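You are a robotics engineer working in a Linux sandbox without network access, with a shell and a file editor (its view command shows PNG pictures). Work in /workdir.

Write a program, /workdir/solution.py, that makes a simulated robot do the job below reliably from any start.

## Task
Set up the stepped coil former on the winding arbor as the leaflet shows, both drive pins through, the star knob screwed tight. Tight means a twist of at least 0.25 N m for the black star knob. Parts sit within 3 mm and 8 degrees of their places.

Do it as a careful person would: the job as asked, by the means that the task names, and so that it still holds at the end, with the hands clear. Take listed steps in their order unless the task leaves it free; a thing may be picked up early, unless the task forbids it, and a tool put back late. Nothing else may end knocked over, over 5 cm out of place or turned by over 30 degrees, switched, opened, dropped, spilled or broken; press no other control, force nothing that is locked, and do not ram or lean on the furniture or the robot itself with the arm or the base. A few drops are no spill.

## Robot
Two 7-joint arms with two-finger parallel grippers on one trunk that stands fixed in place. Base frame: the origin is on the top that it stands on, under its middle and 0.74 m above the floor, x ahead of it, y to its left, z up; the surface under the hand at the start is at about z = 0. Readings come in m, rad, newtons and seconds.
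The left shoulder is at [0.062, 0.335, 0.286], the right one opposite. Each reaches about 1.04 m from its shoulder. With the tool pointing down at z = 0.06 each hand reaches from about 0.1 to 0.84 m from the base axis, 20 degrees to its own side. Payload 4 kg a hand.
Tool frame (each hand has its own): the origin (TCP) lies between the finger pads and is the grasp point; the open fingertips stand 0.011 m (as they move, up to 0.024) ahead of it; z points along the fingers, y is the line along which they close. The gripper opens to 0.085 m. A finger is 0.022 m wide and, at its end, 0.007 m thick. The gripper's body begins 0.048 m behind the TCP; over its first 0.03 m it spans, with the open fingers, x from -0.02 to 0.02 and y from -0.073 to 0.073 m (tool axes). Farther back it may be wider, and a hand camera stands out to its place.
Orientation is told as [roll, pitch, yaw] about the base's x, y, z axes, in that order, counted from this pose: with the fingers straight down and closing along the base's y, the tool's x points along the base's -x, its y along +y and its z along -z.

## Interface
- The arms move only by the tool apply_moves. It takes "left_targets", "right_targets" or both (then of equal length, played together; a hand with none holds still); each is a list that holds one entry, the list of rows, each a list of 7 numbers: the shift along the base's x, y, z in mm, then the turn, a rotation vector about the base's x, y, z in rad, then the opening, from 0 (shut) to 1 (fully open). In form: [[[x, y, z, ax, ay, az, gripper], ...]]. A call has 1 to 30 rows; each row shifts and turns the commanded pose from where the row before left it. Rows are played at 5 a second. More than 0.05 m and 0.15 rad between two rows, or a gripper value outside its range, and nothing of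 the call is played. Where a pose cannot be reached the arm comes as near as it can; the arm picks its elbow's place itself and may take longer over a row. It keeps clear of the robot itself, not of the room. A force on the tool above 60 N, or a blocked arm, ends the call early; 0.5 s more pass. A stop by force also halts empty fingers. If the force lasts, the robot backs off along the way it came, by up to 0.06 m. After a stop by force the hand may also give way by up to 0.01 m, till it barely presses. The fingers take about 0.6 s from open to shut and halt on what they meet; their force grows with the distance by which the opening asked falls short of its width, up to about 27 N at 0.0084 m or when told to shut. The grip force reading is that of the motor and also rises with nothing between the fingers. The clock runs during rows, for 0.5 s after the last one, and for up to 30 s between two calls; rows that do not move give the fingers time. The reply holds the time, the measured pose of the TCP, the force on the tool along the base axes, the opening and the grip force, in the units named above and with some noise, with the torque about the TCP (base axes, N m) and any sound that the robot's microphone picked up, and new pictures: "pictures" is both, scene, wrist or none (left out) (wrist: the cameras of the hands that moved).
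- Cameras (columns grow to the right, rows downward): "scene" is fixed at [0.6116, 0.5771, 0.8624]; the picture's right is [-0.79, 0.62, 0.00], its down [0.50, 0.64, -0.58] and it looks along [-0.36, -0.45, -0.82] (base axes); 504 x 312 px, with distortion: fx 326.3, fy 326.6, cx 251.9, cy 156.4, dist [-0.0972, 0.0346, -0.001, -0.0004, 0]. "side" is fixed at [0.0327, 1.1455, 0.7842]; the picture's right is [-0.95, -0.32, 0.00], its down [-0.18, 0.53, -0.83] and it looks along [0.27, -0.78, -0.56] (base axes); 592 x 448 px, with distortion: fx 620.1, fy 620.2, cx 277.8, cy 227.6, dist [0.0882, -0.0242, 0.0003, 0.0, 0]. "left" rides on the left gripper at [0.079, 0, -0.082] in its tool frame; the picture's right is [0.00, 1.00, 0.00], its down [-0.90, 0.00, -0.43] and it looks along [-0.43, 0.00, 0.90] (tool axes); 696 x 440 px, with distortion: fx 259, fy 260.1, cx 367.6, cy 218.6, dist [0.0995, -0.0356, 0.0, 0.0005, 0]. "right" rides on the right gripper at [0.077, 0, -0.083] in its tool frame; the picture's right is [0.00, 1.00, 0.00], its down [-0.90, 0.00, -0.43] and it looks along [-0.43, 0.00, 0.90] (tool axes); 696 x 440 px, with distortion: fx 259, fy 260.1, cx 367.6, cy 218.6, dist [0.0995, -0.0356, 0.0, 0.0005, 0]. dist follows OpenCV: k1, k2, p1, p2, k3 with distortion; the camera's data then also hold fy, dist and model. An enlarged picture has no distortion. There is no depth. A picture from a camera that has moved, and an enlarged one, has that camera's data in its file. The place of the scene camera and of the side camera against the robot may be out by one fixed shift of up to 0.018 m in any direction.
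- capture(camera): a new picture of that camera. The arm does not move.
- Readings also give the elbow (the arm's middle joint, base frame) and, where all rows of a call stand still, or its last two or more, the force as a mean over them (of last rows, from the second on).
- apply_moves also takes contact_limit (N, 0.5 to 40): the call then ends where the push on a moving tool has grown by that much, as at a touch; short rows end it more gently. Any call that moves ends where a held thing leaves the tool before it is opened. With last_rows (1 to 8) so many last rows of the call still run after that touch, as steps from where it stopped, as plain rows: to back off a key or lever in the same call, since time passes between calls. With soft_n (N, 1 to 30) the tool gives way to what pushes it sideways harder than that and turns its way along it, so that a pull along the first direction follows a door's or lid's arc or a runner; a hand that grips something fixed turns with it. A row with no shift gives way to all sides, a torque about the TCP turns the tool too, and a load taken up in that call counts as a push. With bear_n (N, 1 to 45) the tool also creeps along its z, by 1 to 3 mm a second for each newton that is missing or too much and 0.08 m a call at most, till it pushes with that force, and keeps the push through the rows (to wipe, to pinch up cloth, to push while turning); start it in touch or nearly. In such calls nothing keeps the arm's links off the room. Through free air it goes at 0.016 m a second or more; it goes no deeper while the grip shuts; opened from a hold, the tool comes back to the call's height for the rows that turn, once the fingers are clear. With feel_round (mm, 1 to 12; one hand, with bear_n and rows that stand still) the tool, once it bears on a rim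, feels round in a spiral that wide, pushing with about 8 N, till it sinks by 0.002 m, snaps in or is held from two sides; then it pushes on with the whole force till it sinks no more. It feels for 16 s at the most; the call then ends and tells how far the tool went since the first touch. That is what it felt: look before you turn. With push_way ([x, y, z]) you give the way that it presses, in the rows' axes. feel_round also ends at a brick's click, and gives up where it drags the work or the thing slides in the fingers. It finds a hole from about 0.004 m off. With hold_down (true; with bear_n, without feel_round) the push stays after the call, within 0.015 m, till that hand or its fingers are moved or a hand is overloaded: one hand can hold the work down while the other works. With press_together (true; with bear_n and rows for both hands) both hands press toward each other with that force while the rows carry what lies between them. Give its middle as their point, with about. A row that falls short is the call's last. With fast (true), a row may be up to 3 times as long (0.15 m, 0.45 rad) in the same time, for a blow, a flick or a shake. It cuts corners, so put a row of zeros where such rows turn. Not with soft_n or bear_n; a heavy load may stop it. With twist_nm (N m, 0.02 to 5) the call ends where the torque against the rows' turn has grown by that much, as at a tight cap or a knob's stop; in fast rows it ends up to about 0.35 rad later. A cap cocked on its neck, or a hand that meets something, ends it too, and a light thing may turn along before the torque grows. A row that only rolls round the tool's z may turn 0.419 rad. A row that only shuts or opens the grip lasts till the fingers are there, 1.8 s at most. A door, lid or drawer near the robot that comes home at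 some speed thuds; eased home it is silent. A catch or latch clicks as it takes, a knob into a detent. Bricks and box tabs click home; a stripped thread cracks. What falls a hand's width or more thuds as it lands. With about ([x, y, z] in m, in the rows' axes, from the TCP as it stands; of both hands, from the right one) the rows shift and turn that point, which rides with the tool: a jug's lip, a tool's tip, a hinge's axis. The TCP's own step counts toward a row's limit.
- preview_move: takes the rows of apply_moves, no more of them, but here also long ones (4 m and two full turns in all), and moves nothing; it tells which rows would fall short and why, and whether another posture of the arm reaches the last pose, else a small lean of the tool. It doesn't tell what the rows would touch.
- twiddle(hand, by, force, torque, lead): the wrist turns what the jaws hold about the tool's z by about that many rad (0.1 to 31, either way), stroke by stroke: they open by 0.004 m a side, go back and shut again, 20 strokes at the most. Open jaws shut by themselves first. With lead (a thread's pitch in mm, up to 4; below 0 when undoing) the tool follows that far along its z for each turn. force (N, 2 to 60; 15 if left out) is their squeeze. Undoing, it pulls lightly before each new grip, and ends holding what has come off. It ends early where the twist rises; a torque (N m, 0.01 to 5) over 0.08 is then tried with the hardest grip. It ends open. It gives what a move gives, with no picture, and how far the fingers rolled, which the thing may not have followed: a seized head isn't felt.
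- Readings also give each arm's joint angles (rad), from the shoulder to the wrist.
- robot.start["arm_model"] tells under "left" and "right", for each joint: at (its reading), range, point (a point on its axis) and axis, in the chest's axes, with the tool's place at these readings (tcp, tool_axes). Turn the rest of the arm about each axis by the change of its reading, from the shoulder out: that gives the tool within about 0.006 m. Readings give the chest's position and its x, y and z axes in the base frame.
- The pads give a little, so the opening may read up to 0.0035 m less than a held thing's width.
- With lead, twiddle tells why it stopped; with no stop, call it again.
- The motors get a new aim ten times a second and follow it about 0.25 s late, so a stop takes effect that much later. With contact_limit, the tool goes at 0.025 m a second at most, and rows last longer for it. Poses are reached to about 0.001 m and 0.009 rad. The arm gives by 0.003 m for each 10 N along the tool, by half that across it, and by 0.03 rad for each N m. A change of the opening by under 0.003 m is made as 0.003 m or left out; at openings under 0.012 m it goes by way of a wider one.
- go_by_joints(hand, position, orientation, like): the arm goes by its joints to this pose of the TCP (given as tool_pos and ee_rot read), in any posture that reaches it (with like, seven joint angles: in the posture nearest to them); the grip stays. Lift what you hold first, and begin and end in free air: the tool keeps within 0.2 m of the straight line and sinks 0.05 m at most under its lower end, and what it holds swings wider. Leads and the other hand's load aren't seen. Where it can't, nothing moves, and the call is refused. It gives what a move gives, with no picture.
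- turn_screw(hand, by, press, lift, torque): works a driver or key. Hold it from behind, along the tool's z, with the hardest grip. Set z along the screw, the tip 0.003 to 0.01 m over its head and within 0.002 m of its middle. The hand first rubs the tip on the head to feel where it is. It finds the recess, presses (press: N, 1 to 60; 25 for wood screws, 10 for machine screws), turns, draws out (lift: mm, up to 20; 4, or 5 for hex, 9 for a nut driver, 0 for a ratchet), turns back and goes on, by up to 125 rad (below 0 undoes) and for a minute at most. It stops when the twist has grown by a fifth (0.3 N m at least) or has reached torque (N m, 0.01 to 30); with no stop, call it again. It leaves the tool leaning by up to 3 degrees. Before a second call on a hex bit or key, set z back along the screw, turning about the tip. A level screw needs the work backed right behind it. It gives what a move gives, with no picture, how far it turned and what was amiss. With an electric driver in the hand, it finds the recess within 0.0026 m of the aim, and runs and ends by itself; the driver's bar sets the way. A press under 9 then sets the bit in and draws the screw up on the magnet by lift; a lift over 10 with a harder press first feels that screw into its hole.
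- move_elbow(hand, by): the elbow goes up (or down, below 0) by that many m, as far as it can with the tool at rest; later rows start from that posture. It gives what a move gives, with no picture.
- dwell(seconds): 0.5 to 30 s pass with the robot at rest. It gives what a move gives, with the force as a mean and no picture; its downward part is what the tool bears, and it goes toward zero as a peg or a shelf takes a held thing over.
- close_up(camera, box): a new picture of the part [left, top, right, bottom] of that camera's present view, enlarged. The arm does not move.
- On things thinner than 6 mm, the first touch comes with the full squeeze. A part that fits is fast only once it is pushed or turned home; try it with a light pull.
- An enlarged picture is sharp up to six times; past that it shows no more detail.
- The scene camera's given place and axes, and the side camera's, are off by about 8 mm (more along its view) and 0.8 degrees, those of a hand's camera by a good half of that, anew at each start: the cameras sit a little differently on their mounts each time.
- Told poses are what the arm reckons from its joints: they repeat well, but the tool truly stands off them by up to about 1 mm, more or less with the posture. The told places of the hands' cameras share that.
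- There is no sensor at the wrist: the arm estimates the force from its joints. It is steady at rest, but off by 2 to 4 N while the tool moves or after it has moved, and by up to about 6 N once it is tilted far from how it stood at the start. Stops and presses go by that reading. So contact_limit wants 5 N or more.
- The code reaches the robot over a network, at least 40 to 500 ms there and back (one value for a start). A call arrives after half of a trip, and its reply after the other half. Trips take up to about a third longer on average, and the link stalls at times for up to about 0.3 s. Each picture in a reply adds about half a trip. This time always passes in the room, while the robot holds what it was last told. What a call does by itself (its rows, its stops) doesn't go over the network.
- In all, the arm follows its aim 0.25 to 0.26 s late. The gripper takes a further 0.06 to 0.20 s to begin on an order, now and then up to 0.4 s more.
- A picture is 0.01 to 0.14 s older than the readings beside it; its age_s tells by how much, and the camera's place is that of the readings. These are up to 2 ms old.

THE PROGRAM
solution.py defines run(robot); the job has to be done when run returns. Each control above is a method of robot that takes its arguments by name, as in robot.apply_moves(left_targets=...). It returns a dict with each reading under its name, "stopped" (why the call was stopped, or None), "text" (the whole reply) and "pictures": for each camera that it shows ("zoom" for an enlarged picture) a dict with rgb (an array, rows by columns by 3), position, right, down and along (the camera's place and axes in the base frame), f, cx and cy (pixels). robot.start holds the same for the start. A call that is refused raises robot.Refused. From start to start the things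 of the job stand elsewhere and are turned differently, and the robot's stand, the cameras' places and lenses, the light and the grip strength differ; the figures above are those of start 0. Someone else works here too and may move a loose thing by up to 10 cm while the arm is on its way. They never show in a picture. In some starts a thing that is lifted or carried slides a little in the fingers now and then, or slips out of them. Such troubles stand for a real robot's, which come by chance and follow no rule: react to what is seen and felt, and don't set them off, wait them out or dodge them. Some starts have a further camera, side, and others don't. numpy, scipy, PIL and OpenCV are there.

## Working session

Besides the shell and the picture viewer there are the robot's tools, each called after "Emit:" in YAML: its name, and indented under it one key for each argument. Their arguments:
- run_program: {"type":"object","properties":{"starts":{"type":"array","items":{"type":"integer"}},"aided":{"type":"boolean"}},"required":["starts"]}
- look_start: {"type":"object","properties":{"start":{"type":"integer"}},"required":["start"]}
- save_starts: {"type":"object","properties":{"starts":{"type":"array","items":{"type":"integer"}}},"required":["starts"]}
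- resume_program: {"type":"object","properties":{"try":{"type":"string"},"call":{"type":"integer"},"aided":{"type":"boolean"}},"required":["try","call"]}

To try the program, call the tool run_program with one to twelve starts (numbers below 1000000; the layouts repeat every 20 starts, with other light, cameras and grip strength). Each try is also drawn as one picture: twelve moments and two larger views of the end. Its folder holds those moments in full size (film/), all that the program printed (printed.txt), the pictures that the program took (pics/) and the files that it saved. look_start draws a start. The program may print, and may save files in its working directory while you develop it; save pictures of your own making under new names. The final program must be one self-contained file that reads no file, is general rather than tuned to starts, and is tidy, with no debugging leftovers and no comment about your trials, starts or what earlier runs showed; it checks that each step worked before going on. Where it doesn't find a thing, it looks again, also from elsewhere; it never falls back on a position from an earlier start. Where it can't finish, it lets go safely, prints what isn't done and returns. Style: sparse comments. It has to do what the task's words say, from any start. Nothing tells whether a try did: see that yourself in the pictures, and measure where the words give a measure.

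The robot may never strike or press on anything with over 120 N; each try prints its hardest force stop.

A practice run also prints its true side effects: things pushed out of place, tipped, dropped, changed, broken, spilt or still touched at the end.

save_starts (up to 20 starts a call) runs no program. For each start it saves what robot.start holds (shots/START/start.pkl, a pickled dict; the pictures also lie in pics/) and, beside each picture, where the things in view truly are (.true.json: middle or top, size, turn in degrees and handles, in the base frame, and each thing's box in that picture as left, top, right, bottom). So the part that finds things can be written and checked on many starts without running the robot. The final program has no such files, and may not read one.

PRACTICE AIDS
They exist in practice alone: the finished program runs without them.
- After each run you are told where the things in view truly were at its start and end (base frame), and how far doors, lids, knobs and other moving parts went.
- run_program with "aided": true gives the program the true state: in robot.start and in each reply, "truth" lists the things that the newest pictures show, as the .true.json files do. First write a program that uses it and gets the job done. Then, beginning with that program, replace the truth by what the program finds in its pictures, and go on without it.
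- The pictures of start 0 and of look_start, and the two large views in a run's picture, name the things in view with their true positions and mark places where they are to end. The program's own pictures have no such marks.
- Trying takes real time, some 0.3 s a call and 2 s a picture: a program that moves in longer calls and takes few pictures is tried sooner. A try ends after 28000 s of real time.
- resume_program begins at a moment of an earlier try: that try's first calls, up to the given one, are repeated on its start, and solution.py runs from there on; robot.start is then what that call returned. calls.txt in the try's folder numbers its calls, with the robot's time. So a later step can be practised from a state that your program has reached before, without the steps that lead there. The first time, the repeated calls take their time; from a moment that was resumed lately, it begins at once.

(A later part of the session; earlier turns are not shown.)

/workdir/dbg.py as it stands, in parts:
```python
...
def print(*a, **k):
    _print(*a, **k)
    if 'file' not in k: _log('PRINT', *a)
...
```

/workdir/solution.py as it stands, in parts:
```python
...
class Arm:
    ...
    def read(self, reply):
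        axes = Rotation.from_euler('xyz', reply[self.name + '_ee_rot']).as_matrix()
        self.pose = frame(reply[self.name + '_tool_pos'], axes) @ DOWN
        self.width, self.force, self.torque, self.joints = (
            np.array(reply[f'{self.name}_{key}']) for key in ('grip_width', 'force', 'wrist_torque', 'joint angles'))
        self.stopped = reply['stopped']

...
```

Emit:
run_program:
  starts: [401,406,408,411,413,414,415,416,417,418]

```text
start 401: the program ran to its end; ended at 957 s after 540 calls; force stops 0; side effects: none; picture: runs/047_start401/film.png
truly, at the start (base frame, m): large cheek plate middle [0.225, 0.259, 0.019], turned -92.0 degrees; large former block middle [0.173, -0.02, 0.007], turned 128.0 degrees; large cheek plate middle [0.32, 0.4, 0.019], turned -92.0 degrees; medium former block middle [0.131, 0.097, 0.007], turned 94.0 degrees; medium cheek plate middle [0.23, 0.403, 0.019], turned -92.0 degrees; small former block middle [0.461, -0.254, 0.007], turned -94.0 degrees; small cheek plate middle [0.315, 0.256, 0.019], turned -92.0 degrees; red-headed drive pin middle [0.4, -0.113, 0.046], turned -90.0 degrees; red-headed drive pin middle [0.4, -0.157, 0.046], turned -90.0 degrees; brass collar middle [0.275, -0.221, 0.008], turned -103.0 degrees; black star knob middle [0.355, -0.229, 0.012], turned 113.0 degrees; winding arbor middle [0.32, 0.04, 0.058], turned -90.0 degrees; small blue-ended wire reel middle [0.645, 0.47, 0.031], turned -90.0 degrees; small black-ended wire reel middle [0.66, 0.57, 0.04], turned -90.0 degrees; coil former leaflet middle [0.544, 0.153, 0.133], turned -103.0 degrees; ribbed plywood board middle [0.272, 0.329, 0.008], turned -92.0 degrees
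truly, at the end (base frame, m): large cheek plate middle [0.32, 0.04, 0.024], turned -90.0 degrees; large former block middle [0.32, 0.04, 0.034], turned 87.0 degrees; large cheek plate middle [0.32, 0.04, 0.043], turned 89.0 degrees; medium former block middle [0.32, 0.04, 0.053], turned 89.0 degrees; medium cheek plate middle [0.32, 0.04, 0.062], turned -91.0 degrees; small former block middle [0.32, 0.04, 0.072], turned -91.0 degrees; small cheek plate middle [0.32, 0.04, 0.081], turned -91.0 degrees; red-headed drive pin middle [0.32, 0.061, 0.056], turned -61.0 degrees; red-headed drive pin middle [0.319, 0.02, 0.056], turned -31.0 degrees; brass collar middle [0.32, 0.04, 0.092], turned -44.0 degrees; black star knob middle [0.32, 0.04, 0.112], turned -141.0 degrees
The knob took a twist of 0.48 N m.
The coil former is set up and the knob is tight.

start 406: the program ran to its end; ended at 977 s after 548 calls; force stops 0; side effects: none; picture: runs/047_start406/film.png
truly, at the start (base frame, m): large cheek plate middle [0.241, 0.202, 0.019], turned -90.0 degrees; large former block middle [0.417, -0.289, 0.007], turned -110.0 degrees; large cheek plate middle [0.332, 0.346, 0.019], turned -90.0 degrees; medium former block middle [0.178, 0.022, 0.007], turned -174.0 degrees; medium cheek plate middle [0.242, 0.346, 0.019], turned -90.0 degrees; small former block middle [0.303, -0.157, 0.007], turned -167.0 degrees; small cheek plate middle [0.331, 0.202, 0.019], turned -90.0 degrees; red-headed drive pin middle [0.45, -0.113, 0.046], turned -90.0 degrees; red-headed drive pin middle [0.45, -0.157, 0.046], turned -90.0 degrees; brass collar middle [0.35, -0.335, 0.008], turned -11.0 degrees; black star knob middle [0.264, -0.274, 0.012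], turned -19.0 degrees; small blue-ended wire reel middle [0.695, 0.47, 0.031], turned -90.0 degrees; coil former leaflet middle [0.597, 0.091, 0.133], turned -90.0 degrees; winding arbor middle [0.37, 0.04, 0.058], turned -90.0 degrees; small black-ended wire reel middle [0.71, 0.57, 0.04], turned -90.0 degrees; ribbed plywood board middle [0.287, 0.274, 0.008], turned -90.0 degrees
truly, at the end (base frame, m): large cheek plate middle [0.371, 0.04, 0.024], turned -91.0 degrees; large former block middle [0.371, 0.039, 0.034], turned -91.0 degrees; large cheek plate middle [0.371, 0.039, 0.043], turned 89.0 degrees; medium former block middle [0.371, 0.039, 0.053], turned 89.0 degrees; medium cheek plate middle [0.371, 0.039, 0.062], turned -91.0 degrees; small former block middle [0.371, 0.039, 0.072], turned -91.0 degrees; small cheek plate middle [0.371, 0.039, 0.081], turned -91.0 degrees; red-headed drive pin middle [0.371, 0.06, 0.056], turned -58.0 degrees; red-headed drive pin middle [0.37, 0.018, 0.056], turned -32.0 degrees; brass collar middle [0.371, 0.039, 0.092], turned 77.0 degrees; black star knob middle [0.371, 0.04, 0.112], turned 61.0 degrees
The knob took a twist of 0.51 N m.
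The coil former is set up and the knob is tight.

start 408: the program ran to its end; ended at 1128 s after 595 calls; force stops 0; side effects: none; picture: runs/047_start408/film.png
truly, at the start (base frame, m): large cheek plate middle [0.306, 0.234, 0.019], turned -101.0 degrees; large former block middle [0.477, -0.339, 0.007], turned -14.0 degrees; large cheek plate middle [0.423, 0.357, 0.019], turned -101.0 degrees; medium former block middle [0.498, -0.121, 0.007], turned 93.0 degrees; medium cheek plate middle [0.334, 0.375, 0.019], turned -101.0 degrees; small former block middle [0.324, -0.158, 0.007], turned 14.0 degrees; small cheek plate middle [0.394, 0.216, 0.019], turned -101.0 degrees; red-headed drive pin middle [0.45, -0.113, 0.046], turned -90.0 degrees; red-headed drive pin middle [0.45, -0.157, 0.046], turned -90.0 degrees; brass collar middle [0.316, -0.227, 0.008], turned -4.0 degrees; black star knob middle [0.367, -0.352, 0.012], turned -140.0 degrees; coil former leaflet middle [0.649, -0.023, 0.133], turned -89.0 degrees; winding arbor middle [0.37, 0.04, 0.058], turned -90.0 degrees; ribbed plywood board middle [0.364, 0.295, 0.008], turned -101.0 degrees; small blue-ended wire reel middle [0.695, 0.47, 0.031], turned -90.0 degrees
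truly, at the end (base frame, m): large cheek plate middle [0.371, 0.04, 0.024], turned -90.0 degrees; large former block middle [0.371, 0.04, 0.034], turned 89.0 degrees; large cheek plate middle [0.371, 0.04, 0.043], turned 89.0 degrees; medium former block middle [0.371, 0.04, 0.053], turned 89.0 degrees; medium cheek plate middle [0.371, 0.04, 0.062], turned 88.0 degrees; small former block middle [0.371, 0.04, 0.072], turned 89.0 degrees; small cheek plate middle [0.371, 0.04, 0.081], turned -91.0 degrees; red-headed drive pin middle [0.371, 0.062, 0.056], turned -29.0 degrees; red-headed drive pin middle [0.37, 0.02, 0.056], turned -33.0 degrees; brass collar middle [0.371, 0.04, 0.092], turned 54.0 degrees; black star knob middle [0.37, 0.04, 0.112], turned -24.0 degrees
Trying again: the medium former block had to be set down for a better grip.
Trying again: the drive pin is not on its seat.
The knob took a twist of 0.48 N m.
The coil former is set up and the knob is tight.

start 411: the program ran to its end; ended at 1102 s after 483 calls; force stops 0; side effects: none; picture: runs/047_start411/film.png
truly, at the start (base frame, m): large cheek plate middle [0.355, 0.233, 0.019], turned -64.0 degrees; large former block middle [0.386, -0.357, 0.007], turned -97.0 degrees; large cheek plate middle [0.373, 0.402, 0.019], turned -64.0 degrees; medium former block middle [0.296, -0.108, 0.007], turned 121.0 degrees; medium cheek plate middle [0.292, 0.362, 0.019], turned -64.0 degrees; small former block middle [0.482, -0.021, 0.007], turned -73.0 degrees; small cheek plate middle [0.436, 0.272, 0.019], turned -64.0 degrees; red-headed drive pin middle [0.45, -0.113, 0.046], turned -90.0 degrees; red-headed drive pin middle [0.45, -0.157, 0.046],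 turned -90.0 degrees; brass collar middle [0.195, -0.085, 0.008], turned 54.0 degrees; black star knob middle [0.207, -0.319, 0.012], turned -137.0 degrees; ribbed plywood board middle [0.364, 0.317, 0.008], turned -64.0 degrees; small blue-ended wire reel middle [0.695, 0.47, 0.031], turned -90.0 degrees; winding arbor middle [0.37, 0.04, 0.058], turned -90.0 degrees; small black-ended wire reel middle [0.71, 0.57, 0.04], turned -90.0 degrees; coil former leaflet middle [0.649, -0.038, 0.133], turned -83.0 degrees
truly, at the end (base frame, m): large cheek plate middle [0.37, 0.04, 0.024], turned -90.0 degrees; large former block middle [0.37, 0.04, 0.034], turned -90.0 degrees; large cheek plate middle [0.37, 0.04, 0.043], turned -90.0 degrees; medium former block middle [0.371, 0.04, 0.053], turned 90.0 degrees; medium cheek plate middle [0.371, 0.04, 0.062], turned 91.0 degrees; small former block middle [0.37, 0.04, 0.072], turned -90.0 degrees; small cheek plate middle [0.37, 0.04, 0.081], turned -90.0 degrees; red-headed drive pin middle [0.371, 0.062, 0.056], turned -30.0 degrees; red-headed drive pin middle [0.37, 0.02, 0.056], turned -30.0 degrees; brass collar middle [0.371, 0.04, 0.092], turned 83.0 degrees; black star knob middle [0.37, 0.04, 0.112], turned -54.0 degrees
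The knob took a twist of 0.49 N m.
The coil former is set up and the knob is tight.

start 413: the program ran to its end; ended at 1037 s after 527 calls; force stops 0; side effects: none; picture: runs/047_start413/film.png
truly, at the start (base frame, m): large cheek plate middle [0.213, 0.24, 0.019], turned -100.0 degrees; large former block middle [0.137, -0.204, 0.007], turned -106.0 degrees; large cheek plate middle [0.327, 0.366, 0.019], turned -100.0 degrees; medium former block middle [0.18, -0.073, 0.007], turned 62.0 degrees; medium cheek plate middle [0.239, 0.382, 0.019], turned -100.0 degrees; small former block middle [0.368, -0.232, 0.007], turned -159.0 degrees; small cheek plate middle [0.302, 0.224, 0.019], turned -100.0 degrees; red-headed drive pin middle [0.45, -0.113, 0.046], turned -90.0 degrees; red-headed drive pin middle [0.45, -0.157, 0.046], turned -90.0 degrees; brass collar middle [0.239, -0.222, 0.008], turned 14.0 degrees; black star knob middle [0.524, 0.084, 0.012], turned 106.0 degrees; winding arbor middle [0.37, 0.04, 0.058], turned -90.0 degrees; small blue-ended wire reel middle [0.695, 0.47, 0.031], turned -90.0 degrees; small black-ended wire reel middle [0.71, 0.57, 0.04], turned -90.0 degrees; coil former leaflet middle [0.669, -0.004, 0.133], turned -90.0 degrees; ribbed plywood board middle [0.27, 0.303, 0.008], turned -100.0 degrees
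truly, at the end (base frame, m): large cheek plate middle [0.37, 0.04, 0.024], turned -91.0 degrees; large former block middle [0.37, 0.04, 0.034], turned -92.0 degrees; large cheek plate middle [0.37, 0.04, 0.043], turned 88.0 degrees; medium former block middle [0.37, 0.04, 0.053], turned 88.0 degrees; medium cheek plate middle [0.37, 0.04, 0.062], turned -92.0 degrees; small former block middle [0.37, 0.04, 0.072], turned -93.0 degrees; small cheek plate middle [0.37, 0.04, 0.081], turned -92.0 degrees; red-headed drive pin middle [0.371, 0.061, 0.056], turned -31.0 degrees; red-headed drive pin middle [0.37, 0.019, 0.056], turned -33.0 degrees; brass collar middle [0.371, 0.04, 0.092], turned -18.0 degrees; black star knob middle [0.37, 0.04, 0.112], turned 14.0 degrees
Trying again: the large former block does not lie as expected.
The knob took a twist of 0.49 N m.
The coil former is set up and the knob is tight.

start 414: the program ran to its end; ended at 1120 s after 600 calls; force stops 0; side effects: none; picture: runs/047_start414/film.png
truly, at the start (base frame, m): large cheek plate middle [0.24, 0.072, 0.019], turned -83.0 degrees; large former block middle [0.396, -0.562, 0.007], turned 14.0 degrees; large cheek plate middle [0.312, 0.226, 0.019], turned -83.0 degrees; medium former block middle [0.306, -0.348, 0.007], turned -175.0 degrees; medium cheek plate middle [0.223, 0.215, 0.019], turned -83.0 degrees; small former block middle [0.282, -0.454, 0.007], turned 165.0 degrees; small cheek plate middle [0.329, 0.083, 0.019], turned -83.0 degrees; red-headed drive pin middle [0.45, -0.263, 0.046], turned -90.0 degrees; red-headed drive pin middle [0.45, -0.307, 0.046], turned -90.0 degrees; brass collar middle [0.509, -0.387, 0.008],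 turned 171.0 degrees; black star knob middle [0.253, -0.073, 0.012], turned -168.0 degrees; ribbed plywood board middle [0.276, 0.149, 0.008], turned -83.0 degrees; coil former leaflet middle [0.641, -0.119, 0.133], turned -98.0 degrees; winding arbor middle [0.37, -0.11, 0.058], turned -90.0 degrees; small blue-ended wire reel middle [0.695, 0.32, 0.031], turned -90.0 degrees; small black-ended wire reel middle [0.71, 0.42, 0.04], turned -90.0 degrees
truly, at the end (base frame, m): large cheek plate middle [0.37, -0.11, 0.024], turned -91.0 degrees; large former block middle [0.37, -0.11, 0.034], turned 89.0 degrees; large cheek plate middle [0.37, -0.11, 0.043], turned -91.0 degrees; medium former block middle [0.37, -0.11, 0.053], turned -91.0 degrees; medium cheek plate middle [0.37, -0.11, 0.062], turned -91.0 degrees; small former block middle [0.37, -0.11, 0.072], turned -91.0 degrees; small cheek plate middle [0.37, -0.11, 0.081], turned -91.0 degrees; red-headed drive pin middle [0.37, -0.088, 0.056], turned -2.0 degrees; red-headed drive pin middle [0.369, -0.13, 0.056], turned 0.0 degrees; brass collar middle [0.37, -0.11, 0.092], turned -28.0 degrees; black star knob middle [0.37, -0.11, 0.112], turned -163.0 degrees
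Trying again: the medium former block slipped out of the fingers.
Trying again: the medium former block slipped out of the fingers.
Trying again: the small cheek plate is not on its seat.
Trying again: the brass collar slipped out of the fingers.
The knob took a twist of 0.49 N m.
The coil former is set up and the knob is tight.

start 415: the program ran to its end; ended at 1005 s after 539 calls; force stops 0; side effects: none; picture: runs/047_start415/film.png
truly, at the start (base frame, m): large cheek plate middle [0.301, 0.1, 0.019], turned -68.0 degrees; large former block middle [0.546, -0.356, 0.007], turned -83.0 degrees; large cheek plate middle [0.329, 0.268, 0.019], turned -68.0 degrees; medium former block middle [0.373, -0.314, 0.007], turned -106.0 degrees; medium cheek plate middle [0.246, 0.234, 0.019], turned -68.0 degrees; small former block middle [0.292, -0.443, 0.007], turned -91.0 degrees; small cheek plate middle [0.384, 0.135, 0.019], turned -68.0 degrees; red-headed drive pin middle [0.45, -0.213, 0.046], turned -90.0 degrees; red-headed drive pin middle [0.45, -0.257, 0.046], turned -90.0 degrees; brass collar middle [0.22, -0.053, 0.008], turned 53.0 degrees; black star knob middle [0.278, -0.176, 0.012], turned 54.0 degrees; winding arbor middle [0.37, -0.06, 0.058], turned -90.0 degrees; ribbed plywood board middle [0.315, 0.184, 0.008], turned -68.0 degrees; coil former leaflet middle [0.642, 0.004, 0.133], turned -83.0 degrees; small blue-ended wire reel middle [0.695, 0.37, 0.031], turned -90.0 degrees; small black-ended wire reel middle [0.71, 0.47, 0.04], turned -90.0 degrees
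truly, at the end (base frame, m): large cheek plate middle [0.371, -0.059, 0.024], turned -91.0 degrees; large former block middle [0.371, -0.059, 0.034], turned 89.0 degrees; large cheek plate middle [0.371, -0.059, 0.043], turned -91.0 degrees; medium former block middle [0.371, -0.059, 0.053], turned -91.0 degrees; medium cheek plate middle [0.371, -0.059, 0.062], turned -91.0 degrees; small former block middle [0.371, -0.059, 0.072], turned 89.0 degrees; small cheek plate middle [0.371, -0.059, 0.081], turned -91.0 degrees; red-headed drive pin middle [0.371, -0.038, 0.056], turned -34.0 degrees; red-headed drive pin middle [0.37, -0.08, 0.056], turned -1.0 degrees; brass collar middle [0.37, -0.06, 0.092], turned 79.0 degrees; black star knob middle [0.371, -0.06, 0.112], turned 75.0 degrees
Trying again: the small former block does not lie as expected.
The knob took a twist of 0.49 N m.
The coil former is set up and the knob is tight.

start 416: the program ran to its end; ended at 1121 s after 534 calls; force stops 0; side effects: none; picture: runs/047_start416/film.png
truly, at the start (base frame, m): large cheek plate middle [0.235, 0.08, 0.019], turned -106.0 degrees; large former block middle [0.364, -0.241, 0.007], turned -74.0 degrees; large cheek plate middle [0.362, 0.193, 0.019], turned -106.0 degrees; medium former block middle [0.363, -0.517, 0.007], turned 58.0 degrees; medium cheek plate middle [0.276, 0.218, 0.019], turned -106.0 degrees; small former block middle [0.201, -0.279, 0.007], turned 121.0 degrees; small cheek plate middle [0.322, 0.054, 0.019], turned -106.0 degrees; red-headed drive pin middle [0.45, -0.263, 0.046], turned -90.0 degrees; red-headed drive pin middle [0.45, -0.307, 0.046], turned -90.0 degrees; brass collar middle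 [0.211, -0.135, 0.008], turned 127.0 degrees; black star knob middle [0.538, -0.412, 0.012], turned -32.0 degrees; coil former leaflet middle [0.64, -0.063, 0.133], turned -92.0 degrees; winding arbor middle [0.37, -0.11, 0.058], turned -90.0 degrees; ribbed plywood board middle [0.299, 0.136, 0.008], turned -106.0 degrees; small blue-ended wire reel middle [0.695, 0.32, 0.031], turned -90.0 degrees; small grey-ended wire reel middle [0.71, -0.53, 0.031], turned -90.0 degrees
truly, at the end (base frame, m): large cheek plate middle [0.37, -0.11, 0.024], turned -91.0 degrees; large former block middle [0.37, -0.11, 0.034], turned 89.0 degrees; large cheek plate middle [0.37, -0.11, 0.043], turned -91.0 degrees; medium former block middle [0.37, -0.11, 0.053], turned 89.0 degrees; medium cheek plate middle [0.37, -0.11, 0.062], turned -91.0 degrees; small former block middle [0.37, -0.11, 0.072], turned 89.0 degrees; small cheek plate middle [0.37, -0.11, 0.081], turned -90.0 degrees; red-headed drive pin middle [0.371, -0.088, 0.056], turned -3.0 degrees; red-headed drive pin middle [0.37, -0.13, 0.056], turned -1.0 degrees; brass collar middle [0.371, -0.11, 0.092], turned 157.0 degrees; black star knob middle [0.37, -0.11, 0.112], turned 58.0 degrees
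Trying again: the star knob slipped out of the fingers.
The knob took a twist of 0.51 N m.
The coil former is set up and the knob is tight.

start 417: the program ran to its end; ended at 1054 s after 544 calls; force stops 0; side effects: none; picture: runs/047_start417/film.png
truly, at the start (base frame, m): large cheek plate middle [0.341, 0.257, 0.019], turned -88.0 degrees; large former block middle [0.161, -0.113, 0.007], turned -88.0 degrees; large cheek plate middle [0.427, 0.404, 0.019], turned -88.0 degrees; medium former block middle [0.275, -0.339, 0.007], turned -159.0 degrees; medium cheek plate middle [0.337, 0.401, 0.019], turned -88.0 degrees; small former block middle [0.326, -0.07, 0.007], turned -6.0 degrees; small cheek plate middle [0.431, 0.26, 0.019], turned -88.0 degrees; red-headed drive pin middle [0.45, -0.113, 0.046], turned -90.0 degrees; red-headed drive pin middle [0.45, -0.157, 0.046], turned -90.0 degrees; brass collar middle [0.123, -0.235, 0.008], turned -149.0 degrees; black star knob middle [0.458, -0.398, 0.012], turned -29.0 degrees; coil former leaflet middle [0.651, -0.028, 0.133], turned -85.0 degrees; winding arbor middle [0.37, 0.04, 0.058], turned -90.0 degrees; ribbed plywood board middle [0.384, 0.33, 0.008], turned -88.0 degrees; small blue-ended wire reel middle [0.695, 0.47, 0.031], turned -90.0 degrees; small black-ended wire reel middle [0.71, 0.57, 0.04], turned -90.0 degrees
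truly, at the end (base frame, m): large cheek plate middle [0.37, 0.04, 0.024], turned -91.0 degrees; large former block middle [0.37, 0.04, 0.034], turned -91.0 degrees; large cheek plate middle [0.37, 0.04, 0.043], turned 89.0 degrees; medium former block middle [0.37, 0.04, 0.053], turned -91.0 degrees; medium cheek plate middle [0.37, 0.04, 0.062], turned 89.0 degrees; small former block middle [0.37, 0.04, 0.072], turned 89.0 degrees; small cheek plate middle [0.37, 0.04, 0.081], turned -91.0 degrees; red-headed drive pin middle [0.371, 0.061, 0.056], turned -31.0 degrees; red-headed drive pin middle [0.37, 0.019, 0.056], turned -31.0 degrees; brass collar middle [0.37, 0.04, 0.092], turned 119.0 degrees; black star knob middle [0.37, 0.04, 0.112], turned 93.0 degrees
The knob took a twist of 0.49 N m.
The coil former is set up and the knob is tight.

start 418: the program ran to its end; ended at 986 s after 506 calls; force stops 0; side effects: none; picture: runs/047_start418/film.png
truly, at the start (base frame, m): large cheek plate middle [0.311, 0.105, 0.019], turned -70.0 degrees; large former block middle [0.503, -0.443, 0.007], turned 153.0 degrees; large cheek plate middle [0.346, 0.271, 0.019], turned -70.0 degrees; medium former block middle [0.295, -0.265, 0.007], turned 93.0 degrees; medium cheek plate middle [0.262, 0.241, 0.019], turned -70.0 degrees; small former block middle [0.435, -0.103, 0.007], turned 59.0 degrees; small cheek plate middle [0.395, 0.136, 0.019], turned -70.0 degrees; red-headed drive pin middle [0.4, -0.263, 0.046], turned -90.0 degrees; red-headed drive pin middle [0.4, -0.307, 0.046], turned -90.0 degrees; brass collar middle [0.422, -0.532, 0.008], turned -163.0 degrees; black star knob middle [0.087, -0.167, 0.012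], turned -12.0 degrees; small blue-ended wire reel middle [0.645, 0.32, 0.031], turned -90.0 degrees; coil former leaflet middle [0.595, -0.117, 0.133], turned -93.0 degrees; ribbed plywood board middle [0.329, 0.188, 0.008], turned -70.0 degrees; small black-ended wire reel middle [0.66, 0.42, 0.04], turned -90.0 degrees; winding arbor middle [0.32, -0.11, 0.058], turned -90.0 degrees
truly, at the end (base frame, m): large cheek plate middle [0.32, -0.11, 0.024], turned -91.0 degrees; large former block middle [0.32, -0.11, 0.034], turned -90.0 degrees; large cheek plate middle [0.32, -0.111, 0.043], turned -91.0 degrees; medium former block middle [0.32, -0.111, 0.053], turned -91.0 degrees; medium cheek plate middle [0.32, -0.11, 0.062], turned -91.0 degrees; small former block middle [0.32, -0.111, 0.072], turned 89.0 degrees; small cheek plate middle [0.32, -0.111, 0.081], turned -91.0 degrees; red-headed drive pin middle [0.32, -0.089, 0.056], turned -1.0 degrees; red-headed drive pin middle [0.319, -0.132, 0.056], turned 0.0 degrees; brass collar middle [0.32, -0.11, 0.092], turned -45.0 degrees; black star knob middle [0.32, -0.11, 0.112], turned 48.0 degrees
The knob took a twist of 0.49 N m.
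The coil former is set up and the knob is tight.
```

View /workdir/runs/047_start414/film.png

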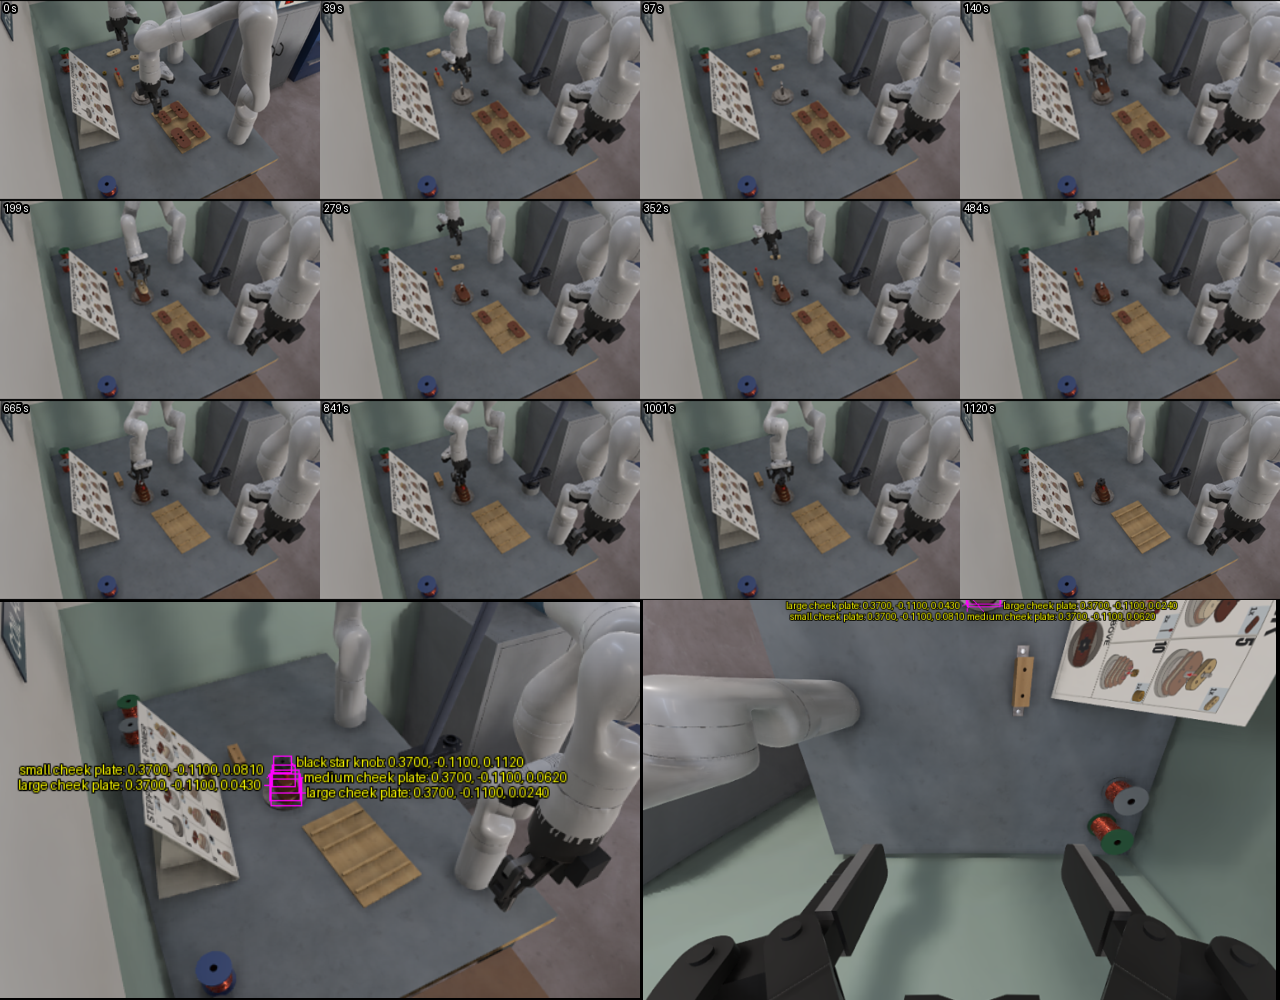

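```bash
cd /workdir && cmp solution.py old/lib_final2.py && echo "same as tested"; grep -n "^import\|^from" solution.py; grep -c "open(\|truth\|pickle\|_log\|_test" solution.py; tail -16 solution.py
```

```text
same as tested
2:import itertools
3:from functools import lru_cache
5:import cv2
6:import numpy as np
7:from scipy import fft, ndimage
8:from scipy.spatial.transform import Rotation
0
            self.bench.mounted.append((kind, seat))


def run(robot):
    job = Job(robot)
    try:
        job.build()
        print('The coil former is set up and the knob is tight.')
    except (Trouble, robot.Refused) as trouble:
        print(f'Not done: {trouble}.')
    try:
        job.free_hands(None)
        for arm in job.arms:
            job.park(arm)
    except (Trouble, robot.Refused) as trouble:
        print(f'The hands are not withdrawn: {trouble}.')
```

```bash
cd /workdir && cmp solution.py old/lib_final2.py && echo same && python3 -c "import ast;ast.parse(open('solution.py').read());print('parses')" && grep -nE "open\(|pickle|truth|imwrite|\.save\(" solution.py; wc -l solution.py
```

```text
same
parses
1778 solution.py
```

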